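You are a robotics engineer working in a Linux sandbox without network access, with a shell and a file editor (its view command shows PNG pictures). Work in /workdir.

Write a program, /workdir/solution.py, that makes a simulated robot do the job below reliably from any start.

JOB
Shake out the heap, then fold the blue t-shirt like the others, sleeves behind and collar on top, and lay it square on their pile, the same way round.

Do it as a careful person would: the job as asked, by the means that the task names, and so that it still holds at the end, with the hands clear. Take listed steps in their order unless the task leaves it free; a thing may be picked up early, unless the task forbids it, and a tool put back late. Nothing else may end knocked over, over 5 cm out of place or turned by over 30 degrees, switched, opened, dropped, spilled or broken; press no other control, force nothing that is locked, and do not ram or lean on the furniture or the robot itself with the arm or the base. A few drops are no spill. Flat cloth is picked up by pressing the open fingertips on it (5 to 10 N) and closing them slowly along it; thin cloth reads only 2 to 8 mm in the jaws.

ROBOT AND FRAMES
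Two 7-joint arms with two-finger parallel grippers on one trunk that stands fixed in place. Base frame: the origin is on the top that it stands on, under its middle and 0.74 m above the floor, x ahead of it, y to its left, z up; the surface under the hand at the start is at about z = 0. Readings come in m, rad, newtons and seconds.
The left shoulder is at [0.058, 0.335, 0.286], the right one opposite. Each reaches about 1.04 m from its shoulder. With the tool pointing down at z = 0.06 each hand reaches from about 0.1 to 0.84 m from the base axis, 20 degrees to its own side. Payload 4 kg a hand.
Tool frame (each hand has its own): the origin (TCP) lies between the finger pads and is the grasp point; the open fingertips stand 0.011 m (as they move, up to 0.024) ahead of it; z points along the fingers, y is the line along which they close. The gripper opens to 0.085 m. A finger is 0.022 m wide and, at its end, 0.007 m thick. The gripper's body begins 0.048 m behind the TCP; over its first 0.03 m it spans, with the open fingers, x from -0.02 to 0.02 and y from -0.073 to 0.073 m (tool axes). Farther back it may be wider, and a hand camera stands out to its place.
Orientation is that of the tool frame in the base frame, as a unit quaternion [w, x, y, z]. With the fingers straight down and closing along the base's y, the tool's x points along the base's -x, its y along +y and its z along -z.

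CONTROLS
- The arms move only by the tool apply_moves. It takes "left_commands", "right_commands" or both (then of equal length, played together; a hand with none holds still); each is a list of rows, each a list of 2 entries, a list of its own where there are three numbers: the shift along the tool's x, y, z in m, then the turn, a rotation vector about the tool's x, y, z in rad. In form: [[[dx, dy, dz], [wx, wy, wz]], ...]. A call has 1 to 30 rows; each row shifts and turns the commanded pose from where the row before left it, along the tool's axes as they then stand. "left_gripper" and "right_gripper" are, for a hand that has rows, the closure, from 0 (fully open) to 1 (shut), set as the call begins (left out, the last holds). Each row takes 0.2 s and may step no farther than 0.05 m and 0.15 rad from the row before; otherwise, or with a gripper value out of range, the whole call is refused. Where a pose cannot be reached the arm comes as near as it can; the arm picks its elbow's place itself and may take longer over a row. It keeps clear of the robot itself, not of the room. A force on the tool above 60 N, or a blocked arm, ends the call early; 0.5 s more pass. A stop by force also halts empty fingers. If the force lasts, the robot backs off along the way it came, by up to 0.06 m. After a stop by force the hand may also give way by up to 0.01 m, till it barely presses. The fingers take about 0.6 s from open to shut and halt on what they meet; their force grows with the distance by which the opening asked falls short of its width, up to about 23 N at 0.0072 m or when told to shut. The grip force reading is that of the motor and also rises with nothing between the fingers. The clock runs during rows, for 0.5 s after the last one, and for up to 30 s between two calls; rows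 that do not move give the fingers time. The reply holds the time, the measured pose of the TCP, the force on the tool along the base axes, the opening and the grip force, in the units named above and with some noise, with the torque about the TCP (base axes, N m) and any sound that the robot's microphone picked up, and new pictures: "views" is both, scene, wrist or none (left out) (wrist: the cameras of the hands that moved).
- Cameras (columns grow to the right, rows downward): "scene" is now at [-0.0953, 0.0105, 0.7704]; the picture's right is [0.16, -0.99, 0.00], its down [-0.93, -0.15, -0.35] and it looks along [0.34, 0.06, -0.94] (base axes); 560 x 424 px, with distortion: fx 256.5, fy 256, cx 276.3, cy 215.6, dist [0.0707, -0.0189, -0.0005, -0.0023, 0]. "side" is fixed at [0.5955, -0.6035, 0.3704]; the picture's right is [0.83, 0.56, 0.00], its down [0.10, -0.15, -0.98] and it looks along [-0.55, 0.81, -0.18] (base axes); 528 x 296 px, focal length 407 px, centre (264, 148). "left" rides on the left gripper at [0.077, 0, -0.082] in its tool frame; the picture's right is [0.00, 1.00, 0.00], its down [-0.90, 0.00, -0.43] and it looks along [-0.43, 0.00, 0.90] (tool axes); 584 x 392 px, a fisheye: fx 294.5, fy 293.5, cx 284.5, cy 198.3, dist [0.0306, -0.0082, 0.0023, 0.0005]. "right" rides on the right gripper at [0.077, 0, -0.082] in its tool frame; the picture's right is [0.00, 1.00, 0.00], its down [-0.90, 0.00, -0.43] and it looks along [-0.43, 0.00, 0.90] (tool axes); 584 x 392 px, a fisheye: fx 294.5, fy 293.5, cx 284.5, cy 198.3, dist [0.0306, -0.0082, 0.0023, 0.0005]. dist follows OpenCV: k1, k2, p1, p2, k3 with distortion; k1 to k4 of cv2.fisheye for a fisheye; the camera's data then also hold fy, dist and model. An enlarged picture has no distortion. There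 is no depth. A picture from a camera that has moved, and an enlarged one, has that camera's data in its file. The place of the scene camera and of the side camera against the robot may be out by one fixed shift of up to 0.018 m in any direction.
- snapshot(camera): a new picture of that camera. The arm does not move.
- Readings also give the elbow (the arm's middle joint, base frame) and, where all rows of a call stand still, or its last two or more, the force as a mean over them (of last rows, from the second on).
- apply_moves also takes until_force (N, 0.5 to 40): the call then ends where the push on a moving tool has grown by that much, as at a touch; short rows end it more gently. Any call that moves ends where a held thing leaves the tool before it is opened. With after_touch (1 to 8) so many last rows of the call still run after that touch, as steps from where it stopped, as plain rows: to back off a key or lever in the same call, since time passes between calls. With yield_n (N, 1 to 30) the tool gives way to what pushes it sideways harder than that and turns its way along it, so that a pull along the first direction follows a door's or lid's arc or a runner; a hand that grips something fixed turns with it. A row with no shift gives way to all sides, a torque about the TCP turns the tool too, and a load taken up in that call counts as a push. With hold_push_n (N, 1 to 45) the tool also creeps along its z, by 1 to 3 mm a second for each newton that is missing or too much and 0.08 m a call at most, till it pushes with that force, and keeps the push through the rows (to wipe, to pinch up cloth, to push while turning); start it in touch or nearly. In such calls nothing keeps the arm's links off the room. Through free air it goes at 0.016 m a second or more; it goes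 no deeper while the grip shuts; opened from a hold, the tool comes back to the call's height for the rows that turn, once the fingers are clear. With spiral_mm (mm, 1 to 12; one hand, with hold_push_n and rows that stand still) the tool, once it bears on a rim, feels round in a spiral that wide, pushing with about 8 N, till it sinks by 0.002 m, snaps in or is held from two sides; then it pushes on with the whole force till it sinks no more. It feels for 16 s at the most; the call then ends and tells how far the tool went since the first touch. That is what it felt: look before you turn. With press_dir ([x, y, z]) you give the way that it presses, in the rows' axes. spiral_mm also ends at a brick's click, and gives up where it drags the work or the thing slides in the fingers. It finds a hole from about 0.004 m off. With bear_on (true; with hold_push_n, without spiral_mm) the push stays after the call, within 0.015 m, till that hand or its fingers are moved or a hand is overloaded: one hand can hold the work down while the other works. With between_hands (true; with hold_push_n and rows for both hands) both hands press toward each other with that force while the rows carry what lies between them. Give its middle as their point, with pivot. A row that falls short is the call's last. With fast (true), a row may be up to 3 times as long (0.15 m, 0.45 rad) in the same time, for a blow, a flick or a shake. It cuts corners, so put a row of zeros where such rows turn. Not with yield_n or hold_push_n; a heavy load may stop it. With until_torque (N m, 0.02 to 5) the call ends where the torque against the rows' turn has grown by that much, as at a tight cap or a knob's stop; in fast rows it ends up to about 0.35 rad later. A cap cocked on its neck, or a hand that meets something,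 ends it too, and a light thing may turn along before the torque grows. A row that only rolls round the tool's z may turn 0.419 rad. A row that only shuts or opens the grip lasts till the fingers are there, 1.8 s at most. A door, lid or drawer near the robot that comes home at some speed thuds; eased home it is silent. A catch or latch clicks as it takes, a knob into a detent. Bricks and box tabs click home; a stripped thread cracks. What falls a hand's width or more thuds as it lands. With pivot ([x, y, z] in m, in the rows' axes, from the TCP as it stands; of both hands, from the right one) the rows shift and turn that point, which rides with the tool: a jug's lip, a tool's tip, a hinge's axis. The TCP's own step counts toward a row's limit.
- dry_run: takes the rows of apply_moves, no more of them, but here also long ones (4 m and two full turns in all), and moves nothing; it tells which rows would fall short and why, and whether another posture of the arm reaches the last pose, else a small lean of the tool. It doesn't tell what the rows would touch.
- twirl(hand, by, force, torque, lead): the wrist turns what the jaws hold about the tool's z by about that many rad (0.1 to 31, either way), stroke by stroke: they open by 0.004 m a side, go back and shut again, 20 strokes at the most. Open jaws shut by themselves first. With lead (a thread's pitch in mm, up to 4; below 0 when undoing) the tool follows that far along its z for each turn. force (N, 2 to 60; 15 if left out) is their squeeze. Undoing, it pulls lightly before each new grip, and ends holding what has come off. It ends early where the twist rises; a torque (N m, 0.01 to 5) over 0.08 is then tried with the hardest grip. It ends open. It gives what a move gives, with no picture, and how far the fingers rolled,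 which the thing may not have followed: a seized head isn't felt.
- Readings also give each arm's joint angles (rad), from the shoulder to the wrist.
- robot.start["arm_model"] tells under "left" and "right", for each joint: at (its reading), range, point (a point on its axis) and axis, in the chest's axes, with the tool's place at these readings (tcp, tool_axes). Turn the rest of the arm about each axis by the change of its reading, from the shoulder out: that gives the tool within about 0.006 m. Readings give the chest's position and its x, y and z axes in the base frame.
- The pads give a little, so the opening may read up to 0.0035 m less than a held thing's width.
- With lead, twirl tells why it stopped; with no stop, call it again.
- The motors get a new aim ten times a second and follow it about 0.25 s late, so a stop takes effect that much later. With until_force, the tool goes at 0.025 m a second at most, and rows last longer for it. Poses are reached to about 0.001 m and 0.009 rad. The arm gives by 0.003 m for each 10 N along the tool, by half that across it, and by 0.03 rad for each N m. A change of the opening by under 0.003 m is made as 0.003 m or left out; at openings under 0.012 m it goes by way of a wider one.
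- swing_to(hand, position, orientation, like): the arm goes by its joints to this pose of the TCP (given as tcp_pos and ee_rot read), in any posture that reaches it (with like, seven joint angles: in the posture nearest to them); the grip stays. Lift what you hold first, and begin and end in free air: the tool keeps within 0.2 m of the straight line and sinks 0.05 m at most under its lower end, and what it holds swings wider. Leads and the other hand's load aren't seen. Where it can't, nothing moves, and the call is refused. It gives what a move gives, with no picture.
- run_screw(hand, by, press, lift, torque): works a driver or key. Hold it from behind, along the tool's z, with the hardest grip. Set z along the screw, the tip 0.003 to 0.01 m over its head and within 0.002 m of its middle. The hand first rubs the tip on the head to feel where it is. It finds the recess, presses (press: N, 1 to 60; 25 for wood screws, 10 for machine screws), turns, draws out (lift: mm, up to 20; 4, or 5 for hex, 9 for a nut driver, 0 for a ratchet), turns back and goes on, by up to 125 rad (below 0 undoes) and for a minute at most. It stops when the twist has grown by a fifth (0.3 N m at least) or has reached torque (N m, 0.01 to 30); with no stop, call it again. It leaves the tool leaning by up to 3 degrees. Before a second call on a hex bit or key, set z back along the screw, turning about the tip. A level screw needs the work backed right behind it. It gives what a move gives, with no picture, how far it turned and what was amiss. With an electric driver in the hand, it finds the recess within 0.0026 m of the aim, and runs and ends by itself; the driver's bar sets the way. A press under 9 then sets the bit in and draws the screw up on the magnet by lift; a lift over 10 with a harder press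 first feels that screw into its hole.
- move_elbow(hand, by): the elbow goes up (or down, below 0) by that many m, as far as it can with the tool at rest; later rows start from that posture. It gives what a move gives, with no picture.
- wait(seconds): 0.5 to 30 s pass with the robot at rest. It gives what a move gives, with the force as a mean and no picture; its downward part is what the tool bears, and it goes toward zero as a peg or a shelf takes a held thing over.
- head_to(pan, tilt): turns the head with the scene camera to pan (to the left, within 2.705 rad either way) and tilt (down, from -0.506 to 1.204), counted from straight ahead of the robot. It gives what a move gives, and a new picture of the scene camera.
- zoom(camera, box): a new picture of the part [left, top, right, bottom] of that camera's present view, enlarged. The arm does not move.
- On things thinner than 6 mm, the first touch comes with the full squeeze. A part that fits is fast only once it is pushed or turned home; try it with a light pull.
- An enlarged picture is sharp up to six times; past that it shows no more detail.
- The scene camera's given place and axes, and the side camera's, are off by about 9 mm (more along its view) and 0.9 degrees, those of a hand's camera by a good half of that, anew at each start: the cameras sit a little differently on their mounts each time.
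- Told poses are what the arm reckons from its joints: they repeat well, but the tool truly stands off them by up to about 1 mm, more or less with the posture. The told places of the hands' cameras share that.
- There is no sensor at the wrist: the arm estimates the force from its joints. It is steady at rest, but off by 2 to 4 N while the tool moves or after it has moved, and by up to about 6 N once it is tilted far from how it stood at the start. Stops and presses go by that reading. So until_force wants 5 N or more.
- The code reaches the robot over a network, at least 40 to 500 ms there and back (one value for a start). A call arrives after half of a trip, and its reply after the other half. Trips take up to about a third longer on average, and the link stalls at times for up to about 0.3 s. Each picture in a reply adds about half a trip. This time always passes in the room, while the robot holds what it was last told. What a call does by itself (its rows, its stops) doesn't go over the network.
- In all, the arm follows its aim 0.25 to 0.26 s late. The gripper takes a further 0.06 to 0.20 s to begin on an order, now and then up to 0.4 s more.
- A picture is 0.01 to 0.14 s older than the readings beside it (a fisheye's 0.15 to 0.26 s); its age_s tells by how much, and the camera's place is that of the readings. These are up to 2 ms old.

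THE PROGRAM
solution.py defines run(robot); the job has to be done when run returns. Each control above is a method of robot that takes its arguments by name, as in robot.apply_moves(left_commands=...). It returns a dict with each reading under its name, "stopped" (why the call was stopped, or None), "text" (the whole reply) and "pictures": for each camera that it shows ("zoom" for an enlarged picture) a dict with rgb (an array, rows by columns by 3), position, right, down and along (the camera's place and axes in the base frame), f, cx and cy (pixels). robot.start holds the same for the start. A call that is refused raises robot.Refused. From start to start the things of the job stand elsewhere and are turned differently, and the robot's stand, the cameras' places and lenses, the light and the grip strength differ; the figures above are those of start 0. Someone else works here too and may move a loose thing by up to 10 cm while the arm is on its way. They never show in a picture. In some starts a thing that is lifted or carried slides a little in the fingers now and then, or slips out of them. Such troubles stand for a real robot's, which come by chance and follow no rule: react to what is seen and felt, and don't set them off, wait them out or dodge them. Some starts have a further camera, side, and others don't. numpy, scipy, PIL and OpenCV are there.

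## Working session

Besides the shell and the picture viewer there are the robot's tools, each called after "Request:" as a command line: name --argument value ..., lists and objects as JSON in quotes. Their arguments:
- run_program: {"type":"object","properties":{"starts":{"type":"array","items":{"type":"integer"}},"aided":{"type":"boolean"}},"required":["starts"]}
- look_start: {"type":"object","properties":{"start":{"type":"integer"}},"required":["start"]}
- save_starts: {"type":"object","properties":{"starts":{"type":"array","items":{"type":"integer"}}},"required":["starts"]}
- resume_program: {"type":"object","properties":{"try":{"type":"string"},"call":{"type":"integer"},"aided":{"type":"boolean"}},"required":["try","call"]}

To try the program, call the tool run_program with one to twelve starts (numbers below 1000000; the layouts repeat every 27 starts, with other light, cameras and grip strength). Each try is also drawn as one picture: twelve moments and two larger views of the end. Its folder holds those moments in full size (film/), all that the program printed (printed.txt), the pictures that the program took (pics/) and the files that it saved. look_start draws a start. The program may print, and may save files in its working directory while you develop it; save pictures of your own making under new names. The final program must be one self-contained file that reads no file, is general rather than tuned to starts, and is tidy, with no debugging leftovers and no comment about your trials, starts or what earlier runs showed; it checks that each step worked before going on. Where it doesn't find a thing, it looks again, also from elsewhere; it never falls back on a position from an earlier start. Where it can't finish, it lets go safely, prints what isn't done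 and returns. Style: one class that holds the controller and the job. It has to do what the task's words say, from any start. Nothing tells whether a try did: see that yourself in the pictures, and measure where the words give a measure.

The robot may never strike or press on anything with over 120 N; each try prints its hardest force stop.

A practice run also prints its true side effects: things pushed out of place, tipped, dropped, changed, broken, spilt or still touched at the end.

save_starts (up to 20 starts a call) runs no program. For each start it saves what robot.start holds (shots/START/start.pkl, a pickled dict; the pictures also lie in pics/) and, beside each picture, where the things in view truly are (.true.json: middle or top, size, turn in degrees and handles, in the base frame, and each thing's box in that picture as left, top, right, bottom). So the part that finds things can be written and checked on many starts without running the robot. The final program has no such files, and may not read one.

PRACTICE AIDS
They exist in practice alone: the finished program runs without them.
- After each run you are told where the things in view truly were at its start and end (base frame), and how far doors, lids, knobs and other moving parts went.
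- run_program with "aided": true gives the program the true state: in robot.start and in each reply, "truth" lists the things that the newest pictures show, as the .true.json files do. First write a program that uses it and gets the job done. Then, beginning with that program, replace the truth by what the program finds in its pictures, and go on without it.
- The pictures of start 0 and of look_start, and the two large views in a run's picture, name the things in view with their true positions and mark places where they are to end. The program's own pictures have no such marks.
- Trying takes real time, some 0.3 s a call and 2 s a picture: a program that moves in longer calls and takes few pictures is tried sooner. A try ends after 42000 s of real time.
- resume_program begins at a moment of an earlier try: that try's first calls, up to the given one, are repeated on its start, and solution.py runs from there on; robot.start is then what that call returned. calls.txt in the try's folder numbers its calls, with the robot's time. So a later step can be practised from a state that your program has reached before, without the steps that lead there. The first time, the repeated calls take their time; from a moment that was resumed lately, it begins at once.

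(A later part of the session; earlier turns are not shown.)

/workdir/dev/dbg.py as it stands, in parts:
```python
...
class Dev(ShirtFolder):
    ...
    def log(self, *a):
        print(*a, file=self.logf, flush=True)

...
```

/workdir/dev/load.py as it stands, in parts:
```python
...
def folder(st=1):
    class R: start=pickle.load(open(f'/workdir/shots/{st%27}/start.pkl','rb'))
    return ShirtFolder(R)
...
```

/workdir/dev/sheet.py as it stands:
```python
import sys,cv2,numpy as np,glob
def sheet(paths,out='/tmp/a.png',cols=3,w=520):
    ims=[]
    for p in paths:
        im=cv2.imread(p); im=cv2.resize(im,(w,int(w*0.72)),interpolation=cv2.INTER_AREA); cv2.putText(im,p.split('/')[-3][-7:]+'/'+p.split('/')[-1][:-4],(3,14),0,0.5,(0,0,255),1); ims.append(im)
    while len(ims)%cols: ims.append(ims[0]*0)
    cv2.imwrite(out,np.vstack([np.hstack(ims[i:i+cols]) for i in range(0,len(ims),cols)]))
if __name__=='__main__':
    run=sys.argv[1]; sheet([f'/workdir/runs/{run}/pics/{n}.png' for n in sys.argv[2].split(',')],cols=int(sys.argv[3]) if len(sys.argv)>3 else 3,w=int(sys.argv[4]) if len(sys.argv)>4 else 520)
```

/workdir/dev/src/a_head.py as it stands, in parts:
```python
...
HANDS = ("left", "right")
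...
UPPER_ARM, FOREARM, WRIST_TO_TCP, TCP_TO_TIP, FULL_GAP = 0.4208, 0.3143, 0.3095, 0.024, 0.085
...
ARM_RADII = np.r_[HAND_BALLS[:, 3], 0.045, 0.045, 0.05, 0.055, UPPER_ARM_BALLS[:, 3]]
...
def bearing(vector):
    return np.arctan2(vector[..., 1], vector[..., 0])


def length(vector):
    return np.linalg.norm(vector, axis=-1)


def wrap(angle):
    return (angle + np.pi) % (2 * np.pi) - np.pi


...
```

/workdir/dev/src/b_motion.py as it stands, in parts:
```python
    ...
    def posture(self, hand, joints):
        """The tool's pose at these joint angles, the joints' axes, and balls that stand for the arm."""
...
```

```bash
cd /workdir/dev; cat mock2.py draw.py load.py all2.sh; cat layouts.py | head -30; grep -l "dry_run" *.py ../runs/*/calls.txt | head
```

```text
import pickle, json, sys, os, glob, numpy as np, cv2, time
from mock0 import *
from layouts import layout
PILES={8:(-0.116,0.479,56),10:(-0.129,0.444,45),11:(-0.231,0.361,11),12:(-0.093,0.446,45),14:(-0.148,0.414,78),15:(-0.124,0.427,46),17:(-0.093,0.193,39),18:(-0.155,0.251,52),20:(-0.166,0.408,56),21:(-0.091,0.483,66),22:(-0.202,0.333,36),1:(-0.128,0.451,43),4:(-0.103,0.446,16),0:(-0.156,0.427,14),2:(-0.12,0.454,40),3:(-0.17,0.233,60),5:(-0.187,0.243,29),6:(-0.262,0.166,42),7:(-0.113,0.171,22),9:(-0.131,0.165,80),13:(-0.251,0.255,25),16:(-0.189,0.276,52),19:(-0.229,0.112,113),24:(-0.096,0.179,24),25:(-0.171,0.402,73)}
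def rd(b):
    p={k:np.array(v) if isinstance(v,list) else v for k,v in json.load(open(b+'.json')).items()}; p['rgb']=cv2.imread(b+'.png')[:,:,::-1].copy(); return p
class M(Mock):
    """pictures of run 007 where there are any"""
    def __init__(s,st):
        super().__init__(st); s.pan=0; s.gap={h:0.085 for h in s.arm}; s.w={h:0 for h in s.arm}
        N=[n[:-4] for n in sorted(glob.glob(f'/workdir/runs/007_start{st if st in (27,34,36,127,52,33) else 27}/pics/*.png')) if '/000' not in n]
        Z=[n for n in N if n.endswith('zoom')]; S=[n for n in N if n.endswith('scene')]; bef=lambda z:[x for x in S if x<z][-1]
        s.P=dict(front=rd(bef(Z[0])),zf=rd(Z[0]),back=rd(bef(Z[1])),zb=rd(Z[1]),**{h:[rd(n) for n in N if n.endswith(h)][:2] for h in s.arm})
    def rep(s,txt=''):
        o=super().rep(txt)
        for h in s.arm: o[h+'_finger_gap']=max(s.gap[h],0.004); o[h+'_force']=[0,0,7]
        o['pictures']={'scene':s.P['back' if s.pan else 'front']}; return o
    def apply_moves(s,**kw):
        for h in s.arm:
            if h+'_gripper' in kw: assert 0<=kw[h+'_gripper']<=1,kw[h+'_gripper']; s.gap[h]=0.085*(1-kw[h+'_gripper'])
        json.dumps(kw)
        if 'until_force' in kw:
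            for h in s.arm:
                if h+'_commands' in kw: r=kw[h+'_commands']; kw[h+'_commands']=r[:max(len(r)-(5 if len(r)>14 else 11),1)]
        return super().apply_moves(**kw)
    def head_to(s,pan,tilt): s.pan=pan; return s.rep()
    def dry_run(s,**k): return dict(text='every row is in reach')
    def snapshot(s,camera):
        if camera=='scene': return dict(text='clock',pictures=s.rep()['pictures'])
        s.w[camera]+=1; return dict(text='clock',pictures={camera:s.P[camera][(s.w[camera]-1)%2]})
    def zoom(s,camera,box): json.dumps(box); return dict(text='clock',pictures={'zoom':s.P['zb' if s.pan else 'zf']})
def main(st):
    ns={}; exec(compile(open('/workdir/solution.py').read(),'/workdir/solution.py','exec'),ns); globals().update({k:v for k,v in ns.items() if k in ('box','placed','OUTLINE','local','unit','length','bearing','lifted','HANDS','CELL','BASIN_HALF')})
    Dev=ns['Dev']; real=st in (27,34,36,127,52,33); L=layout(st)
    class D(Dev):
        poly=None; bee=None
        def synth(s,poly,pic):
            pic=dict(pic,camera='scene'); pic['rgb']=np.full_like(pic['rgb'],150); cv2.fillPoly(pic['rgb'],[(s.project(pic,lifted(poly,0.003))*16).astype(np.int32)],(50,110,150),cv2.LINE_AA,4)
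            if s.bee is not None: cv2.fillPoly(pic['rgb'],[(s.project(pic,lifted(s.bee+0.025*unit(np.arange(0,6.2,0.3)),0.003))*16).astype(np.int32)],(220,180,30),cv2.LINE_AA,4)
            return pic
        def show(s,poly):
            s.poly=poly
            for k,q in (('front','front'),('zf','front'),('back','back'),('zb','back')): s.robot.P[k]=s.synth(poly,s.robot.P[q])
        def survey(s):
            if real: return super().survey()
            s.park(); s.table=box(*L['table']); x,y,a=PILES.get(st%27,(L['table'][0][0]-0.22,L['table'][0][1]+0.27,10+st*37%90)); s.pile=box((x,y),np.radians(a),(0.11,0.089),0.04); s.pile_view=dict(pan=2,tilt=1.2)
            s.show(L['heap']+ns['turned'](unit(np.arange(0,6.28,0.2))*[0.078,0.115],L['table'][1]+np.pi/4))
        def find_basin(s,*a): return super().find_basin(*a) if real else (1,box(*L['basin'],0.085))
        def close_ups(s,*a):
            p=super().close_ups(*a); return p if s.poly is None else []
        def print_shows(s): super().print_shows(); return bool(int(os.environ.get('FACE',st%2)))
        def let_go(s,plan,*args):
            a,b=(s.here(h) for h in HANDS); super().let_go(plan,*args)
            if sys._getframe(1).f_code.co_name!='lay_out': return
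            d=bearing(a[:2]-b[:2])+np.pi/2; back=plan.arms['left'].tcp[plan.keys[3]][:2]-a[:2]
            fr=box((a[:2]+b[:2])/2,ns['wrap'](d if unit(d)@back>0 else d+np.pi),(0,0)); s.log('  LAID %.2f %.2f %.0f'%(*fr.centre,np.degrees(fr.angle))); s.lays=getattr(s,'lays',0)+1
            h=np.array([[-0.02,0.22],[0.03,0.22],[0.07,0.155],[0.29,0.152]])
            s.bee=placed(fr,(0.28,0)) if s.lays>1 else None
            s.show(placed(fr,np.vstack([h,h[::-1]*(1,-1)]) if s.lays==1 else OUTLINE-(0.02,0)))
        def tuck(s,shirt,frame):
            super().tuck(shirt,frame); side=frame.spread[0]; p=local(frame,ns['along_edges'](s.poly,200)); p[:,1]=side*np.minimum(side*p[:,1],s.WIDTH/2); s.show(placed(frame,p))
        def locate_pile(s): pass
        def fetch(s,shirt):
            super().fetch(shirt); s.lays=0; s.show(s.middle+unit(np.arange(0,6.28,0.2))*[0.078,0.115])
        def stack(s,shirt,packet):
            super().stack(shirt,packet); s.bee=None; s.show(ns['box_corners'](s.pile))
    ns["Dev"]=D
    os.environ['ST']=str(st); os.environ['LOG']='/tmp/mock%s.txt'%st; os.environ['OUT']='/tmp/m_'; ns['run'](M(st))
if __name__=='__main__':
    for st in sys.argv[1:]: main(int(st))
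from load import *
PILES={8:(-0.116,0.479,56),10:(-0.129,0.444,45),11:(-0.231,0.361,11),12:(-0.093,0.446,45),14:(-0.148,0.414,78),15:(-0.124,0.427,46),17:(-0.093,0.193,39),18:(-0.155,0.251,52),20:(-0.166,0.408,56),21:(-0.091,0.483,66),22:(-0.202,0.333,36),0:(-0.156,0.427,14),1:(-0.128,0.451,43),4:(-0.103,0.446,16),2:(-0.12,0.454,40),3:(-0.17,0.233,60),5:(-0.187,0.243,29),6:(-0.262,0.166,42),7:(-0.113,0.171,22),9:(-0.131,0.165,80),13:(-0.251,0.255,25),16:(-0.189,0.276,52),19:(-0.229,0.112,113),24:(-0.096,0.179,24),25:(-0.171,0.402,73)}
def px(p,S=230): p=np.asarray(p,float); return np.round(np.stack([190-p[...,1]*S,200-p[...,0]*S],-1)).astype(np.int32)
def base(i):
    L=layout(i); im=np.full((370,380,3),255,np.uint8)
    cv2.fillPoly(im,[px(box_corners(box(*L['table'])))],(200,220,235))
    cv2.polylines(im,[px(box_corners(box(*L['basin'])))],True,(90,90,90),1)
    for c,r in (((0,0),0.05),((0.06,0.335),0.05),((0.06,-0.335),0.05)): cv2.circle(im,px(c).tolist(),int(r*230),(0,0,0),-1)
    if i in PILES:
        x,y,a=PILES[i]; p=box((x,y),np.radians(a),(0.11,0.089)); cv2.fillPoly(im,[px(box_corners(p))],(0,200,230)); cv2.circle(im,px(placed(p,(0.09,0))).tolist(),5,(0,0,200),-1)
    cv2.circle(im,px((0.06,-0.335)).tolist(),int(0.7*230),(255,0,0),1)
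    cv2.putText(im,str(i),(3,14),0,0.5,(0,0,255),1); return im
if __name__=='__main__':
    ims=[base(i) for i in sorted(PILES)]+[base(8),base(10)]
    cv2.imwrite('/tmp/a.png',np.vstack([np.hstack(ims[i:i+4]) for i in range(0,16,4)]))
import sys,time,pickle,json,os; sys.path.insert(0,'/workdir/dev')
PARTS=[n for n in ('a_head','b_motion','c_see','d_room','e_cloth','f_job') if os.path.exists('/workdir/dev/src/'+n+'.py')]
SRC=''.join(open('/workdir/dev/src/'+n+'.py').read() for n in PARTS)
exec(compile(SRC,'sol','exec'))
from layouts import layout
def pic(path,cam=None):
    p=json.load(open(path+'.json')); p['rgb']=cv2.imread(path+'.png')[:,:,::-1].copy(); p['camera']=cam or {'zoom':'scene'}.get(path.split('_')[-1],path.split('_')[-1]); return p
def folder(st=1):
    class R: start=pickle.load(open(f'/workdir/shots/{st%27}/start.pkl','rb'))
    return ShirtFolder(R)
def show(im): return np.clip(np.transpose(im,(1,0,2))[::-1,::-1,::-1],0,255).astype(np.uint8).copy()
import glob,ast
def pics(run):
    return [n[:-4] for n in sorted(glob.glob(f'/workdir/runs/{run}/pics/*.png')) if not os.path.basename(n).startswith('000')]
def survey7(st):
    N=pics(f'007_start{st}'); Z=[n for n in N if n.endswith('zoom')]; S=[n for n in N if n.endswith('scene')]; W=[n for n in N if n.endswith(('left','right'))]
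    before=lambda z: [s for s in S if s<z][-1]
    PT=[ast.literal_eval(l[3:]) for l in open(f'/workdir/runs/007_start{st}/log.txt') if l.startswith('PT')][-1]
    B=[ast.literal_eval(l[2:]) for l in open(f'/workdir/runs/007_start{st}/log.txt') if l.startswith('B ')]
    return SimpleNamespace(front=pic(before(Z[0])),zf=pic(Z[0]),back=pic(before(Z[1])),zb=pic(Z[1]),wr=[pic(w) for w in W[:4]],aside=pic(before(Z[2])),za=pic(Z[2]),hover=[pic(W[4]),pic(W[-1])],pw=pic(W[5]),PT=PT,Ba=B[3])
#!/bin/bash
export OMP_NUM_THREADS=1 OPENBLAS_NUM_THREADS=1
one(){ for st in "$@"; do out=$(python3 mock2.py $st | grep -E "ERR|^\[" | sed -E 's/[0-9.]+\/[0-9]+\/[0-9.]+\/[0-9]+ //g; s/on pile [^,]*,//' | tr -d "',"); echo "$st $(grep 'PLAN cost' /tmp/mock$st.txt | grep -v close_ups | awk '{printf "%s:%s%s ",substr($8,1,3),$3,($12=="clear"?"":"!")}') short $(grep -c SHORT /tmp/mock$st.txt) miss $(grep -c MISS /tmp/mock$st.txt) $(grep LAID /tmp/mock$st.txt | sed -n 2p) $out"; done; }
A=($@); [ $# = 0 ] && A=(0 1 2 3 4 5 6 7 8 9 10 11 12 13 14 15 16 17 18 19 20 21 22 24 25); n=$(( (${#A[@]}+1)/2 ))
one ${A[@]:0:$n} > /tmp/o1 & one ${A[@]:$n} > /tmp/o2; wait; cat /tmp/o1 /tmp/o2
import json, numpy as np
def R2(a): return np.array([[np.cos(a),-np.sin(a)],[np.sin(a),np.cos(a)]])
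def layout(i):
    t=json.load(open(f'/workdir/shots/{i%27}/pics/000_scene.true.json'))['things']
    sh=[a for a in t if 'shirt' in a['name']][0]; b=[a for a in t if 'basin' in a['name']][0]
    ang=0 if i%27==19 else -np.pi/4
    c=np.array(sh['centre'][:2]); varB=sh['neck'][0]>c[0]
    cen=c-R2(ang)@(np.array([0.145,0.048]) if varB else np.array([0.135,0.032]))
    return dict(table=(cen,ang,(0.6,0.4)),basin=(np.array(b['centre'][:2]),np.radians(b['yaw']),(0.1475,0.1125)),heap=c,varB=varB,truth=t)
def sdbox(P,c,a,h,r=0):
    q=np.abs((P-c)@R2(a))-np.array(h)+r
    return np.linalg.norm(np.maximum(q,0),axis=-1)+np.minimum(q.max(-1),0)-r
mock1.py
mock2.py
x1.py
x3.py
../runs/007_start127/calls.txt
../runs/007_start27/calls.txt
../runs/007_start33/calls.txt
../runs/007_start34/calls.txt
../runs/007_start36/calls.txt
../runs/007_start52/calls.txt
```

```bash
cd /workdir/dev; cat > t_coll.py <<'EOF'
from load import *
import re
def parse(line):
    a=re.findall(r'\[([^\]]*)\]',line); v=[np.array(eval(x)) for x in a]; return v[0],v[1],v[-1]
def solve(f,h,tip,yl,q):
    def res(x):
        a=f.posture(h,x); _,j,d=a.axes.T
        return np.r_[(a.tcp+TCP_TO_TIP*d-tip)/0.002,wrap(bearing(j)-np.pi/2-yl[0])/0.004,(np.arcsin(-d[:2])-yl[1:])/0.004,(x-q)/0.029]
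    return f.posture(h,least_squares(res,q).x)
def events():
    for fn in sorted(glob.glob('/workdir/runs/0*/log.txt')):
        st=int(fn.split('start')[1].split('/')[0].split('_')[0]); last={}; L=open(fn).read().split('\n'); 
        for i,l in enumerate(L):
            if re.match(r'\s+[lr] tip',l):
                try: last[{'l':'left','r':'right'}[l.split()[0]]]=parse(l)
                except Exception: continue
                if len(last)==2 and not re.match(r'\s+[lr] tip',L[i+1]):
                    txt=' '.join(x for x in L[i+1:i+3] if 'would meet' in x) if '|' in L[i+1] else ''
                    yield fn.split('/')[-2],st,i,dict(last),txt
if __name__=='__main__':
    F={}
    for run,st,i,last,txt in events():
        if run<'009' or len(last['left'][1])!=3: continue
        f=F.setdefault(st,None) or folder(st); F[st]=f
        A={h:solve(f,h,*last[h]) for h in HANDS}
        D=length(A['left'].balls[:,None]-A['right'].balls)-ARM_RADII[:,None]-ARM_RADII; k=np.unravel_index(D.argmin(),D.shape)
        o=[]
        for h in HANDS:
            B=length(A[h].balls[:18,None]-f.body[:,:3])-ARM_RADII[:18,None]-f.body[:,3]; b=np.unravel_index(B.argmin(),B.shape); o.append((B.min(),int(b[0]),f.body[b[1],:3].round(2).tolist()))
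        if txt or D.min()<0.022 or min(o[0][0],o[1][0])<0.02: print(run,i,'arms %.3f'%D.min(),[int(x) for x in k],*['%s %.3f %s %s'%(h[0],*x) for h,x in zip(HANDS,o) if x[0]<0.04],' '.join(a+':'+b for a,b in re.findall(r'(left|right) hand out.*?meet the (other|robot)',txt)))
EOF
python3 t_coll.py
```

```text
009_start10 26 arms 0.004 [6, 7] 
009_start10 32 arms 0.006 [6, 7] 
009_start10 36 arms 0.007 [6, 7] r 0.036 14 [-0.09, 0.0, 0.6] 
009_start10 48 arms 0.006 [6, 7] r 0.019 6 [0.06, 0.33, 0.29] 
009_start10 54 arms -0.004 [19, 6] r 0.018 6 [0.06, 0.33, 0.29] right:other
009_start10 58 arms -0.009 [19, 6] r 0.017 6 [0.06, 0.33, 0.29] right:other
009_start10 62 arms -0.018 [19, 6] r 0.014 6 [0.06, 0.33, 0.29] right:other
009_start11 20 arms 0.008 [6, 7] 
009_start11 23 arms 0.007 [6, 7] 
009_start11 26 arms 0.005 [6, 7] 
009_start11 31 arms 0.004 [6, 7] 
009_start11 34 arms 0.004 [6, 7] 
009_start11 37 arms 0.005 [6, 7] 
009_start11 40 arms 0.003 [6, 7] r 0.031 13 [-0.09, 0.0, 0.6] 
009_start11 45 arms 0.015 [6, 7] r 0.038 14 [-0.09, 0.0, 0.6] 
009_start11 50 arms 0.002 [6, 7] r 0.029 4 [0.06, 0.33, 0.29] 
009_start11 55 arms 0.006 [17, 11] r 0.010 15 [-0.07, 0.0, 0.5] 
009_start11 60 arms 0.012 [17, 11] r 0.010 15 [-0.07, 0.0, 0.5] 
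009_start11 67 arms 0.013 [17, 12] r 0.011 15 [-0.07, 0.0, 0.5] 
009_start11 70 arms 0.009 [17, 11] r 0.018 14 [-0.07, 0.0, 0.5] 
009_start11 73 arms 0.005 [6, 7] r 0.030 13 [-0.09, 0.0, 0.6] 
009_start11 76 arms 0.004 [6, 7] 
009_start11 79 arms 0.004 [6, 7] 
009_start11 82 arms 0.005 [6, 7] 
009_start11 85 arms 0.004 [6, 7] 
009_start12 20 arms 0.018 [4, 7] 
009_start12 23 arms 0.017 [4, 7] 
009_start12 26 arms 0.005 [6, 7] 
009_start12 31 arms 0.008 [6, 7] 
009_start12 35 arms 0.015 [6, 7] 
009_start12 41 arms 0.013 [19, 6] r 0.025 5 [0.06, 0.33, 0.29] 
009_start12 46 arms 0.011 [19, 6] r 0.024 5 [0.06, 0.33, 0.29] right:other
009_start12 50 arms 0.011 [19, 6] r 0.024 5 [0.06, 0.33, 0.29] right:other
009_start12 54 arms 0.010 [19, 6] r 0.024 5 [0.06, 0.33, 0.29] right:other
009_start14 26 arms 0.004 [6, 7] 
009_start14 31 arms 0.005 [6, 7] 
009_start14 34 arms 0.004 [6, 7] 
009_start14 39 arms 0.016 [6, 7] r 0.036 15 [-0.08, 0.0, 0.55] 
009_start14 44 arms 0.007 [6, 7] r 0.036 15 [-0.07, 0.0, 0.5] 
009_start14 50 arms 0.014 [6, 7] r 0.028 14 [-0.07, 0.0, 0.5] 
009_start14 56 arms 0.020 [6, 7] r 0.027 14 [-0.07, 0.0, 0.5] 
009_start14 64 arms 0.018 [6, 7] r 0.033 13 [-0.06, 0.0, 0.45] 
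009_start14 68 arms 0.007 [6, 7] r 0.031 13 [-0.08, 0.0, 0.55] 
009_start14 72 arms 0.005 [6, 7] 
009_start14 76 arms -0.013 [13, 11] 
009_start14 80 arms 0.003 [6, 7] 
009_start15 20 arms 0.012 [6, 7] 
009_start15 23 arms 0.012 [6, 7] 
009_start15 26 arms 0.004 [6, 7] 
009_start15 31 arms 0.008 [6, 7] 
009_start15 34 arms 0.002 [6, 7] 
009_start15 37 arms 0.006 [6, 7] r 0.038 13 [-0.09, 0.0, 0.6] 
009_start15 42 arms 0.020 [6, 7] r 0.030 14 [-0.08, 0.0, 0.55] 
009_start15 47 arms 0.016 [6, 7] r 0.002 14 [-0.08, 0.0, 0.55] right:other
009_start15 51 arms 0.014 [6, 7] r -0.002 14 [-0.08, 0.0, 0.55] right:robot
009_start15 55 arms 0.012 [6, 7] r -0.001 14 [-0.08, 0.0, 0.55] right:robot
009_start17 20 arms 0.011 [6, 7] 
009_start17 23 arms 0.011 [6, 7] 
009_start17 26 arms 0.009 [6, 7] 
009_start17 31 arms 0.009 [6, 7] 
009_start17 34 arms 0.003 [6, 7] 
009_start17 37 arms 0.017 [6, 7] 
009_start17 42 arms 0.017 [20, 0] l 0.017 0 [0.06, 0.33, 0.29] r 0.026 0 [0.06, 0.33, 0.29] 
009_start17 47 arms 0.006 [20, 4] l 0.016 2 [0.06, 0.33, 0.29] r 0.004 7 [0.06, 0.33, 0.29] 
009_start17 52 arms -0.002 [17, 11] r 0.027 13 [-0.07, 0.0, 0.5] 
009_start17 57 arms 0.006 [17, 11] l 0.024 15 [-0.09, 0.0, 0.6] r 0.026 12 [-0.05, 0.0, 0.4] 
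009_start17 64 arms 0.005 [17, 11] l 0.030 15 [-0.09, 0.0, 0.6] r 0.027 13 [-0.07, 0.0, 0.5] 
009_start17 67 arms 0.006 [4, 7] r 0.029 12 [-0.07, 0.0, 0.5] 
009_start17 70 arms 0.012 [6, 7] 
009_start17 73 arms 0.004 [6, 7] 
009_start17 76 arms 0.002 [6, 7] 
009_start17 79 arms 0.004 [6, 7] 
009_start18 20 arms 0.021 [7, 6] 
009_start18 23 arms 0.021 [7, 6] 
009_start18 26 arms 0.003 [7, 6] 
009_start18 32 arms 0.003 [7, 6] 
009_start18 36 arms 0.007 [7, 6] r 0.031 13 [-0.09, 0.0, 0.6] 
009_start18 42 arms 0.001 [21, 1] r 0.004 1 [0.06, 0.33, 0.29] 
009_start18 47 arms -0.003 [19, 7] r -0.002 7 [0.06, 0.33, 0.29] 
009_start18 52 arms 0.002 [17, 11] r 0.027 13 [-0.07, 0.0, 0.5] 
009_start18 57 arms 0.012 [17, 11] r 0.022 13 [-0.06, 0.0, 0.45] 
009_start18 64 arms 0.012 [17, 11] r 0.027 7 [-0.06, 0.0, 0.1] 
009_start18 67 arms 0.008 [7, 4] r 0.025 7 [-0.03, 0.0, 0.3] 
009_start18 70 arms 0.014 [7, 6] 
009_start18 73 arms 0.005 [7, 6] 
009_start18 76 arms 0.007 [7, 6] 
009_start20 20 arms 0.020 [6, 7] 
009_start20 23 arms 0.020 [6, 7] 
009_start20 26 arms 0.006 [6, 7] 
009_start20 31 arms 0.005 [6, 7] 
009_start20 34 arms 0.005 [6, 7] r 0.034 14 [-0.09, 0.0, 0.6] 
009_start20 39 arms 0.019 [6, 7] 
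009_start20 44 arms 0.006 [6, 7] r 0.027 6 [0.06, 0.33, 0.29] 
009_start20 49 arms -0.000 [18, 11] r 0.023 14 [-0.07, 0.0, 0.5] 
009_start20 54 arms 0.004 [18, 11] r 0.023 14 [-0.07, 0.0, 0.5] 
009_start20 61 arms 0.009 [18, 11] r 0.024 14 [-0.07, 0.0, 0.5] 
009_start20 64 arms 0.013 [17, 11] r 0.035 13 [-0.08, 0.0, 0.55] 
009_start20 67 arms 0.005 [6, 7] r 0.039 13 [-0.09, 0.0, 0.6] 
009_start20 70 arms 0.004 [6, 7] 
009_start20 73 arms 0.007 [6, 7] 
009_start21 20 arms 0.008 [6, 7] 
009_start21 23 arms 0.008 [6, 7] 
009_start21 26 arms 0.007 [6, 7] 
009_start21 31 arms 0.011 [6, 7] 
009_start21 34 arms 0.005 [6, 7] 
009_start21 37 arms 0.007 [6, 7] 
009_start21 42 arms 0.018 [6, 7] 
009_start21 47 arms 0.004 [6, 7] r 0.037 16 [-0.05, 0.0, 0.4] 
009_start21 52 arms -0.001 [18, 11] r 0.023 14 [-0.07, 0.0, 0.5] 
009_start21 57 arms 0.003 [6, 7] r 0.018 14 [-0.07, 0.0, 0.5] 
009_start21 64 arms 0.005 [6, 7] r 0.017 14 [-0.07, 0.0, 0.5] 
009_start21 67 arms 0.004 [6, 7] r 0.037 4 [0.06, 0.33, 0.29] 
009_start21 70 arms 0.005 [6, 7] 
009_start21 73 arms 0.006 [6, 7] 
009_start21 76 arms 0.006 [6, 7] 
009_start21 79 arms 0.002 [6, 7] 
009_start22 20 arms 0.016 [7, 6] 
009_start22 23 arms 0.017 [7, 6] 
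009_start22 26 arms 0.005 [7, 6] 
009_start22 31 arms 0.005 [7, 4] 
009_start22 34 arms 0.008 [7, 6] r 0.027 13 [-0.09, 0.0, 0.6] 
009_start22 39 arms 0.018 [21, 1] r 0.025 1 [0.06, 0.33, 0.29] 
009_start22 44 arms 0.002 [21, 7] r 0.001 7 [0.06, 0.33, 0.29] 
009_start22 49 arms -0.003 [18, 11] r 0.022 14 [-0.07, 0.0, 0.5] 
009_start22 54 arms 0.001 [18, 11] r 0.010 14 [-0.07, 0.0, 0.5] 
009_start22 61 arms 0.004 [18, 11] r 0.016 14 [-0.07, 0.0, 0.5] 
009_start22 64 arms 0.007 [17, 11] r 0.015 14 [-0.08, 0.0, 0.55] 
009_start22 67 arms 0.018 [7, 6] r 0.034 13 [-0.09, 0.0, 0.6] 
009_start22 70 arms 0.005 [7, 6] 
009_start22 73 arms 0.005 [7, 6] 
009_start4 26 arms 0.010 [6, 7] 
009_start4 31 arms 0.005 [6, 7] 
009_start4 34 arms 0.012 [6, 7] 
009_start4 37 arms 0.019 [6, 7] r 0.023 14 [-0.09, 0.0, 0.6] 
009_start4 43 arms -0.019 [19, 4] r -0.008 0 [0.06, 0.33, 0.29] right:other
009_start4 47 arms -0.020 [19, 4] r -0.008 0 [0.06, 0.33, 0.29] left:other right:other
009_start4 52 arms -0.020 [19, 4] r -0.008 0 [0.06, 0.33, 0.29] left:other right:other
009_start8 26 arms 0.014 [6, 7] 
009_start8 32 arms 0.006 [6, 7] 
009_start8 36 arms 0.008 [6, 7] r 0.034 13 [-0.09, 0.0, 0.6] 
009_start8 48 arms 0.003 [6, 7] r 0.025 9 [0.06, 0.33, 0.29] 
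009_start8 54 arms 0.006 [6, 7] r 0.017 15 [-0.07, 0.0, 0.5] 
009_start8 60 arms 0.011 [6, 7] r 0.017 15 [-0.07, 0.0, 0.5] 
009_start8 68 arms 0.012 [6, 7] r 0.022 14 [-0.07, 0.0, 0.5] 
009_start8 72 arms 0.006 [6, 7] r 0.019 14 [-0.08, 0.0, 0.55] 
009_start8 76 arms 0.005 [6, 7] r 0.030 13 [-0.09, 0.0, 0.6] 
009_start8 80 arms 0.002 [6, 7] 
009_start8 84 arms 0.005 [6, 7] 
010_start29 84 arms 0.016 [11, 11] l 0.039 7 [0.06, 0.33, 0.16] r 0.015 4 [0.06, 0.0, 0.1] 
010_start29 87 arms 0.013 [11, 11] r 0.008 4 [0.06, 0.0, 0.1] 
010_start29 91 arms 0.012 [11, 11] r 0.008 4 [0.06, 0.0, 0.1] 
010_start29 95 arms 0.010 [11, 11] r 0.007 4 [0.06, 0.0, 0.1] 
010_start30 84 arms 0.017 [11, 11] 
010_start30 87 arms 0.013 [11, 11] 
010_start30 91 arms 0.013 [11, 11] 
010_start30 95 arms 0.010 [11, 11] 
010_start30 139 arms 0.140 [5, 5] l 0.020 7 [0.06, 0.0, 0.1] 
010_start30 143 arms 0.139 [5, 5] l 0.019 7 [0.06, 0.0, 0.1] 
010_start30 147 arms 0.137 [5, 5] l 0.020 7 [0.06, 0.0, 0.1] 
010_start30 166 arms 0.017 [11, 20] l 0.014 11 [0.06, -0.33, 0.29] 
010_start30 174 arms 0.041 [10, 21] l 0.015 15 [-0.06, 0.0, 0.45] 
010_start30 213 arms 0.129 [7, 7] r 0.012 11 [-0.03, 0.0, 0.3] 
010_start30 217 arms 0.130 [7, 7] r 0.013 7 [0.06, 0.0, 0.1] 
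010_start30 277 arms 0.010 [7, 6] 
010_start30 280 arms 0.010 [7, 6] 
010_start30 283 arms 0.012 [7, 6] 
010_start30 287 arms 0.013 [7, 6] 
010_start30 291 arms 0.010 [7, 6] 
010_start30 295 arms 0.017 [7, 6] 
010_start30 299 arms 0.014 [19, 7] r 0.025 1 [0.06, 0.33, 0.29] 
010_start30 307 arms 0.010 [21, 5] r 0.012 5 [0.06, 0.33, 0.29] 
010_start30 311 arms 0.004 [17, 11] r 0.007 13 [-0.08, 0.0, 0.55] 
010_start30 315 arms 0.014 [17, 11] r 0.008 13 [-0.07, 0.0, 0.5] 
010_start30 319 arms 0.011 [17, 11] l 0.028 15 [-0.09, 0.0, 0.6] r 0.005 13 [-0.07, 0.0, 0.5] 
010_start34 84 arms 0.012 [11, 11] 
010_start34 87 arms 0.013 [11, 11] 
010_start34 91 arms 0.011 [11, 11] 
010_start34 95 arms 0.009 [11, 11] 
010_start35 165 arms 0.001 [11, 20] l 0.011 11 [0.06, -0.33, 0.29] 
010_start35 169 arms 0.011 [11, 20] l 0.009 11 [0.06, -0.33, 0.29] 
010_start35 173 arms 0.013 [11, 21] l 0.012 11 [0.06, -0.33, 0.29] 
010_start35 227 arms 0.014 [12, 11] 
010_start35 330 arms 0.012 [6, 7] 
010_start35 333 arms 0.012 [6, 7] 
010_start35 336 arms 0.021 [6, 7] 
010_start35 339 arms 0.018 [6, 7] 
010_start35 343 arms 0.018 [6, 7] 
010_start35 347 arms 0.014 [5, 7] 
010_start35 351 arms 0.022 [6, 7] r 0.027 15 [-0.08, 0.0, 0.55] 
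010_start35 355 arms 0.020 [6, 7] r 0.022 15 [-0.08, 0.0, 0.55] 
010_start35 363 arms 0.012 [6, 7] r 0.022 15 [-0.07, 0.0, 0.5] 
010_start35 367 arms 0.006 [18, 11] r 0.004 14 [-0.07, 0.0, 0.5] 
010_start35 371 arms 0.006 [18, 11] r 0.005 14 [-0.07, 0.0, 0.5] 
010_start35 375 arms 0.006 [18, 11] r 0.009 14 [-0.07, 0.0, 0.5] 
010_start43 87 arms 0.014 [11, 11] 
010_start43 91 arms 0.015 [11, 11] 
010_start43 95 arms 0.016 [11, 11] 
010_start43 166 arms 0.015 [11, 20] l 0.015 11 [0.06, -0.33, 0.29] 
010_start43 170 arms 0.019 [11, 21] l 0.022 11 [0.06, -0.33, 0.29] 
010_start43 174 arms 0.030 [11, 21] l 0.018 15 [-0.07, 0.0, 0.5] 
010_start43 334 arms 0.011 [11, 12] 
010_start43 356 arms 0.012 [21, 1] r 0.017 1 [0.06, 0.33, 0.29] 
010_start43 364 arms 0.009 [21, 3] r 0.004 14 [-0.09, 0.0, 0.6] 
010_start43 368 arms 0.006 [17, 11] r 0.003 14 [-0.08, 0.0, 0.55] 
010_start43 372 arms 0.011 [17, 11] r 0.007 13 [-0.07, 0.0, 0.5] 
010_start43 376 arms 0.016 [17, 11] r 0.002 14 [-0.08, 0.0, 0.55] 
011_start54 85 arms 0.011 [11, 11] r 0.020 4 [0.06, 0.0, 0.1] 
011_start54 88 arms 0.012 [11, 11] r 0.012 4 [0.06, 0.0, 0.1] 
011_start54 92 arms 0.013 [11, 11] r 0.011 4 [0.06, 0.0, 0.1] 
011_start54 96 arms 0.013 [11, 11] r 0.011 4 [0.06, 0.0, 0.1] 
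011_start56 85 arms 0.015 [11, 11] l 0.037 7 [0.06, 0.33, 0.16] r 0.026 4 [0.06, 0.0, 0.1] 
011_start56 88 arms 0.008 [11, 11] r 0.018 4 [0.06, 0.0, 0.1] 
011_start56 92 arms 0.008 [11, 11] r 0.017 4 [0.06, 0.0, 0.1] 
011_start56 96 arms 0.007 [11, 11] r 0.018 4 [0.06, 0.0, 0.1] 
011_start56 99 arms 0.006 [11, 11] r 0.018 4 [0.06, 0.0, 0.1] 
011_start57 85 arms 0.013 [11, 11] 
011_start57 88 arms 0.012 [11, 11] 
011_start57 92 arms 0.010 [11, 11] 
011_start57 96 arms 0.012 [11, 11] 
012_start100 207 arms 0.009 [11, 20] l 0.030 11 [0.06, -0.33, 0.29] 
012_start100 211 arms 0.014 [11, 20] l 0.035 11 [0.06, -0.33, 0.29] 
012_start100 364 arms 0.000 [13, 11] r 0.029 13 [-0.09, 0.0, 0.6] 
012_start100 373 arms 0.003 [16, 11] r 0.030 13 [-0.08, 0.0, 0.55] 
012_start100 377 arms -0.005 [14, 13] l 0.015 13 [-0.08, 0.0, 0.55] r 0.012 13 [-0.07, 0.0, 0.5] 
012_start100 381 arms 0.024 [14, 13] l 0.005 14 [-0.08, 0.0, 0.55] r 0.011 12 [-0.06, 0.0, 0.45] 
012_start100 385 arms -0.015 [17, 11] l 0.019 12 [-0.05, 0.0, 0.4] r 0.006 2 [-0.06, 0.0, 0.1] left:other
012_start100 391 arms 0.005 [17, 10] l 0.019 12 [-0.05, 0.0, 0.4] r 0.013 4 [-0.03, 0.0, 0.25] left:robot
012_start100 395 arms 0.013 [17, 10] l 0.019 12 [-0.05, 0.0, 0.4] r 0.010 4 [-0.03, 0.0, 0.25] left:robot right:robot
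012_start100 400 arms 0.013 [17, 9] l 0.019 12 [-0.05, 0.0, 0.4] r 0.017 4 [-0.03, 0.0, 0.25] left:robot
012_start100 404 arms 0.013 [17, 9] l 0.019 12 [-0.05, 0.0, 0.4] r 0.017 4 [-0.03, 0.0, 0.25] left:robot
012_start100 407 arms 0.012 [17, 9] l 0.019 12 [-0.05, 0.0, 0.4] r 0.018 4 [-0.03, 0.0, 0.3] 
012_start100 412 arms 0.012 [17, 9] l 0.019 12 [-0.05, 0.0, 0.4] r 0.018 4 [-0.03, 0.0, 0.3] left:robot
012_start100 415 arms 0.012 [17, 9] l 0.019 12 [-0.05, 0.0, 0.4] r 0.019 4 [-0.03, 0.0, 0.3] 
012_start54 87 arms 0.011 [11, 11] r 0.025 4 [0.06, 0.0, 0.1] 
012_start54 90 arms 0.014 [11, 11] r 0.015 4 [0.06, 0.0, 0.1] 
012_start54 94 arms 0.013 [11, 11] r 0.015 4 [0.06, 0.0, 0.1] 
012_start54 98 arms 0.008 [11, 11] r 0.015 4 [0.06, 0.0, 0.1] 
012_start54 127 arms 0.207 [11, 11] l 0.014 7 [0.06, 0.33, 0.29] 
012_start54 272 arms 0.014 [11, 11] 
012_start54 276 arms 0.013 [11, 18] 
012_start54 281 arms 0.016 [11, 18] 
012_start54 355 arms 0.011 [11, 18] 
012_start54 359 arms 0.009 [11, 18] 
012_start54 425 arms 0.013 [11, 19] l 0.040 11 [0.06, -0.33, 0.29] 
012_start54 429 arms 0.020 [11, 19] l 0.040 11 [0.06, -0.33, 0.29] 
012_start56 87 arms 0.012 [11, 11] l 0.040 7 [0.06, 0.33, 0.16] r 0.021 4 [0.06, 0.0, 0.1] 
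012_start56 90 arms 0.010 [11, 11] r 0.013 4 [0.06, 0.0, 0.1] 
012_start56 94 arms 0.010 [11, 11] r 0.013 4 [0.06, 0.0, 0.1] 
012_start56 98 arms 0.009 [11, 11] r 0.013 4 [0.06, 0.0, 0.1] 
012_start56 101 arms 0.006 [11, 11] r 0.013 4 [0.06, 0.0, 0.1] 
012_start56 130 arms 0.152 [11, 11] l 0.005 7 [0.06, 0.33, 0.29] 
012_start56 286 arms 0.022 [14, 11] 
012_start57 91 arms 0.012 [11, 11] 
012_start57 94 arms 0.012 [11, 11] 
012_start57 98 arms 0.013 [11, 11] 
012_start57 102 arms 0.010 [11, 11] 
012_start57 163 arms 0.149 [5, 5] l 0.010 7 [0.06, 0.0, 0.1] 
012_start57 167 arms 0.149 [5, 5] l 0.009 7 [0.06, 0.0, 0.1] 
012_start57 171 arms 0.135 [5, 5] l 0.018 7 [0.06, 0.0, 0.1] 
012_start57 206 arms 0.018 [11, 21] l 0.016 16 [-0.05, 0.0, 0.4] 
012_start57 210 arms 0.025 [10, 21] l 0.013 15 [-0.06, 0.0, 0.45] 
012_start57 214 arms -0.001 [8, 20] l -0.001 8 [0.06, -0.33, 0.29] left:other
012_start57 218 arms -0.001 [8, 20] l -0.001 8 [0.06, -0.33, 0.29] left:other
012_start57 222 arms -0.002 [11, 18] l -0.001 8 [0.06, -0.33, 0.29] left:other
012_start57 226 arms -0.000 [7, 20] l -0.000 7 [0.06, -0.33, 0.29] 
012_start57 228 arms -0.012 [11, 17] l -0.000 7 [0.06, -0.33, 0.29] 
012_start57 230 arms -0.002 [7, 20] l -0.000 7 [0.06, -0.33, 0.29] 
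012_start57 283 arms 0.143 [5, 18] l -0.018 12 [-0.09, 0.0, 0.8] 
012_start57 287 arms 0.129 [5, 18] l -0.018 12 [-0.09, 0.0, 0.65] left:robot
012_start57 292 arms 0.129 [5, 18] l -0.018 12 [-0.09, 0.0, 0.65] left:robot
012_start57 297 arms 0.130 [5, 18] l -0.018 12 [-0.09, 0.0, 0.65] left:robot
012_start57 302 arms 0.130 [5, 18] l -0.018 12 [-0.09, 0.0, 0.65] 
012_start57 305 arms 0.130 [5, 18] l -0.018 12 [-0.09, 0.0, 0.65] 
012_start57 308 arms 0.153 [5, 18] l -0.018 12 [-0.09, 0.0, 0.65] 
012_start57 420 arms 0.007 [11, 12] 
012_start58 212 arms 0.010 [11, 20] l 0.019 11 [0.06, -0.33, 0.29] 
012_start58 216 arms 0.019 [10, 20] l 0.011 7 [0.06, -0.33, 0.1] 
012_start58 338 arms 0.010 [6, 7] 
012_start58 341 arms 0.011 [6, 7] 
012_start58 344 arms 0.012 [6, 7] 
012_start58 348 arms 0.010 [6, 7] 
012_start58 352 arms 0.009 [6, 7] 
012_start58 356 arms 0.017 [6, 7] 
012_start58 360 arms 0.014 [4, 7] 
012_start58 365 arms 0.012 [6, 7] 
012_start58 369 arms 0.010 [6, 7] 
012_start58 373 arms 0.018 [6, 7] r 0.017 13 [-0.09, 0.0, 0.6] 
012_start58 377 arms 0.010 [21, 3] r 0.015 3 [0.06, 0.33, 0.29] 
012_start58 385 arms 0.006 [21, 3] r 0.013 3 [0.06, 0.33, 0.29] right:other
012_start58 390 arms 0.006 [21, 3] r 0.013 3 [0.06, 0.33, 0.29] left:other right:other
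012_start58 397 arms 0.007 [21, 3] r 0.013 3 [0.06, 0.33, 0.29] right:other
012_start58 403 arms 0.020 [6, 7] r 0.017 13 [-0.09, 0.0, 0.6] 
012_start58 408 arms 0.011 [6, 7] 
012_start58 413 arms 0.014 [6, 7] 
012_start58 418 arms 0.014 [6, 7] 
012_start58 423 arms 0.015 [6, 7] 
012_start58 427 arms 0.014 [6, 7] 
012_start62 205 arms 0.013 [13, 11] 
012_start62 209 arms 0.009 [12, 11] 
012_start62 327 arms 0.013 [13, 11] 
012_start62 331 arms 0.011 [12, 11] 
012_start62 379 arms 0.152 [21, 11] r 0.019 6 [0.06, 0.0, 0.1] 
012_start62 383 arms 0.133 [21, 11] r 0.012 5 [0.06, 0.0, 0.1] 
012_start62 402 arms 0.011 [11, 16] l 0.036 7 [0.06, -0.33, 0.29] 
012_start62 406 arms 0.010 [11, 17] 
012_start62 409 arms 0.013 [11, 18] 
012_start62 413 arms 0.007 [11, 18] l 0.040 7 [0.06, -0.33, 0.16] 
012_start62 417 arms 0.016 [11, 18] 
012_start62 430 arms 0.012 [11, 18] l 0.039 7 [0.06, -0.33, 0.16] 
012_start62 434 arms 0.010 [11, 18] l 0.028 7 [0.06, -0.33, 0.16] 
```

```bash
cd /workdir/dev; grep -n -B3 -A8 "dry_run" x3.py | head -80; grep -h -A4 "dry_run" ../runs/007_start27/log.txt ../runs/007_start33/log.txt | cut -c1-600 | head -60; cat mock0.py
```

```text
14-    def probe(hand, target, name):
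15-        p, R = f.pose(hand); d = np.r_[np.array(target) - p[:2], 0]; d /= length(d)
16-        rows = [[R.inv().apply(d * 0.005).tolist(), [0, 0, 0]]] * 30
17:        r = robot.dry_run(**{hand + '_commands': rows}); f.log('PROBE', name, hand, r['text'][:700])
18-        probes.append(dict(name=name, hand=hand, d=d, q={h: f.joints(h) for h in HANDS}, text=r['text']))
19-        pickle.dump(probes, open('probes.pkl', 'wb'))
20-    for h, a in plan.arms.items(): f.swing(h, a, plan.keys[5])
21-    f.move({h: [] for h in HANDS}, rest=1, gap=0.008)
22-    for k in range(5, len(plan.keys) - 1):
23-        f.follow(plan, k, k + 1, **(dict(views='scene') if k in (over - 1, over, over + 2) else {}))
24-        if k < over + 3 and (k >= over - 2):
25-            probe('right', (0.06, 0.335), 'col%d' % (k + 1 - over)); probe('right', (0, 0), 'mast%d' % (k + 1 - over))
22 dry_run[15] dry<slide<trial<run clock None real 1/170 
     | every row is in reach
     keys {'stopped': None, 'every row is in reach': ''}
23 apply_moves[15] move<follow<slide<trial clock 68.7 real 11/181 
     l [0.5991, 0.1288, 0.1574] F [-0.5, -0.6, -0.9] gap 0.0504 0.1 [0.06, 0.84, -0.61, 1.21, 0.47, 1.24, 0.17]
--
36 dry_run[7] dry<trial<run<<module> clock None real 2/289 
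     | every row is in reach
     keys {'stopped': None, 'every row is in reach': ''}
pile plan 2.713177909362436
37 swing_to[] swing<trial<run<<module> clock 112.3 real 17/307 
--
38 dry_run[25] dry<trial<run<<module> clock None real 2/308 
     | every row is in reach
     keys {'stopped': None, 'every row is in reach': ''}
39 apply_moves[30] move<follow<trial<run clock 120.0 real 29/337 
     l [0.4717, 0.4175, 0.3224] F [-0.7, 0.1, -0.7] gap 0.0 34.4 [-0.88, 0.44, -1.03, 1.46, 0.38, 1.45, -0.96]
--
49 dry_run[15] dry<slide<trial<run clock None real 2/449 
     | every row is in reach
     keys {'stopped': None, 'every row is in reach': ''}
50 apply_moves[4] move<follow<slide<trial clock 157.0 real 4/453 
     l [0.2199, 0.6011, 0.1588] F [-0.1, -0.4, -0.1] gap 0.0504 0.1 [-1.02, 0.23, 0.02, 2.14, 0.0, 0.77, 1.83]
--
22 dry_run[15] dry<slide<trial<run clock None real 1/174 
     | every row is in reach
     keys {'stopped': None, 'every row is in reach': ''}
23 apply_moves[15] move<follow<slide<trial clock 66.1 real 8/182 
     r [0.6285, -0.3313, 0.159] F [-1.7, -1.7, -1.0] gap 0.05 0.0 [-0.23, 0.78, -0.44, 1.25, 0.33, 1.18, 0.74]
--
36 dry_run[8] dry<trial<run<<module> clock None real 1/253 
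     | every row is in reach
     keys {'stopped': None, 'every row is in reach': ''}
pile plan 1.1574401224166104
37 swing_to[] swing<trial<run<<module> clock 94.2 real 15/269 
--
38 dry_run[24] dry<trial<run<<module> clock None real 1/270 
     | every row is in reach
     keys {'stopped': None, 'every row is in reach': ''}
39 apply_moves[30] move<follow<trial<run clock 100.9 real 18/288 
     l [0.1091, 0.1129, 0.3213] F [-0.1, -0.4, 1.8] gap 0.0 28.7 [-0.37, 0.42, -2.17, 1.96, 0.36, 1.44, -0.71]
--
49 dry_run[15] dry<slide<trial<run clock None real 1/382 
     | every row is in reach
     keys {'stopped': None, 'every row is in reach': ''}
50 apply_moves[6] move<follow<slide<trial clock 133.1 real 6/388 
     r [0.2902, -0.7923, 0.1599] F [-1.6, 0.4, -0.1] gap 0.05 0.1 [-1.08, 0.62, 0.04, 1.48, -0.02, 1.04, 1.91]
import pickle, json, sys, os, numpy as np
from kin import *
class Refused(Exception): pass
class Mock:
    Refused=Refused
    def __init__(s,st):
        s.start=pickle.load(open(f'/workdir/shots/{st%27}/start.pkl','rb'))
        s.start['truth']=json.load(open(f'/workdir/shots/{st%27}/pics/000_scene.true.json'))['things']
        s.arm={h:Arm(s.start,h) for h in ('left','right')}; s.q={h:np.array(s.start[h+'_joint angles']) for h in s.arm}; s.t=0; s.hook=None
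    def rep(s,txt=''):
        o=dict(clock=round(s.t,1),stopped=None,text='clock\n'+txt if txt else 'clock',pictures={})
        for h in s.arm:
            p,R,P,A=s.arm[h].fk(s.q[h]); x=Rot.from_matrix(R).as_quat()
            o.update({h+'_tcp_pos':p.round(4).tolist(),h+'_ee_rot':x[[3,0,1,2]].tolist(),h+'_force':0,h+'_finger_gap':0,h+'_finger_force':0,h+'_joint angles':s.q[h].round(2).tolist()})
        if s.hook: s.hook(s,o)
        return o
    def apply_moves(s,**kw):
        txt=''
        for h in s.arm:
            rows=kw.get(h+'_commands')
            if rows is None: continue
            assert 1<=len(rows)<=30; n=len(rows); k=3 if kw.get('fast') else 1
            p,R,_,_=s.arm[h].fk(s.q[h])
            for i,(d,w) in enumerate(rows):
                assert np.linalg.norm(d)<=0.05*k and np.linalg.norm(w)<=0.15*k
                p=p+R@d; R=R@Rot.from_rotvec(w).as_matrix()
                s.q[h],e1,e2=s.arm[h].ik(p,R,s.q[h])
                if e1>0.002 or e2>0.01: txt+=f'SHORT {h} row {i} {e1:.3f} {e2:.3f} {s.q[h].round(2)}\n'
        s.t+=0.2*n+0.8
        return s.rep(txt)
    def swing_to(s,hand,position,orientation,like=None):
        s.q[hand],e1,e2=s.arm[hand].ik(np.array(position),Rot.from_quat(np.array(orientation)[[1,2,3,0]]).as_matrix(),like); s.t+=3
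        return s.rep('SHORT swing' if e1>0.002 or e2>0.01 else '')
    def head_to(s,**k): s.t+=2; return s.rep()
    def wait(s,seconds): s.t+=seconds; return s.rep()
    def zoom(s,**k): return dict(text='clock')
    snapshot=zoom
if __name__=='__main__':
    ns={}; exec(open('/workdir/solution.py').read(),ns)
    for st in sys.argv[1:]:
        os.environ['ST']=st; m=Mock(int(st))
        def hook(s,o):
            if s.t>22:
                a,b=(0.65,0.22) if st in('19','73') else (0.25,0.68)
                o['truth']=[dict(name='shirt',own_corners=[[b,0.03,0],[b,-0.27,0],[a,0.1,0],[a,-0.34,0]],neck=[a,-0.12,0],lies_open=1,top_z=0)]
        m.hook=hook
        ns['run'](m)
```

```bash
cd /workdir/dev; ls ../runs/012_start100/pics | tail -22; ls ../runs/012_start100/film; cat ../runs/012_start100/printed.txt
```

```text
149_left.json
149_left.png
149_right.json
149_right.png
149_scene.json
149_scene.png
150_left.json
150_left.png
150_right.json
150_right.png
150_scene.json
150_scene.png
151_left.json
151_left.png
151_right.json
151_right.png
151_scene.json
151_scene.png
152_left.json
152_left.png
152_right.json
152_right.png
00_0s.png
01_25s.png
02_87s.png
03_121s.png
04_166s.png
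05_214s.png
06_279s.png
07_295s.png
08_326s.png
09_340s.png
10_350s.png
11_375s.png
['0.19/99/0.00/99 ends', '0.67/15/0.68/3 hem', '0.98/5/1.00/3 tuck', '0.73/5/1.03/8 tuck', '0.45/4/1.02/99 stack', '[0.438 0.144]', 'an arm fell short']
ERR Blocked('swing_to was refused: it found no way there; nothing moved') 299
real 5760 clock 375.1
```

```bash
cd /workdir/dev; python3 -c "
from sheet import *
R='/workdir/runs/012_start100/'
sheet([R+'pics/149_scene.png',R+'pics/150_scene.png',R+'pics/151_scene.png',R+'pics/151_left.png',R+'pics/152_right.png',R+'film/11_375s.png'],cols=3,w=620)"
```

```text
(no output)
```

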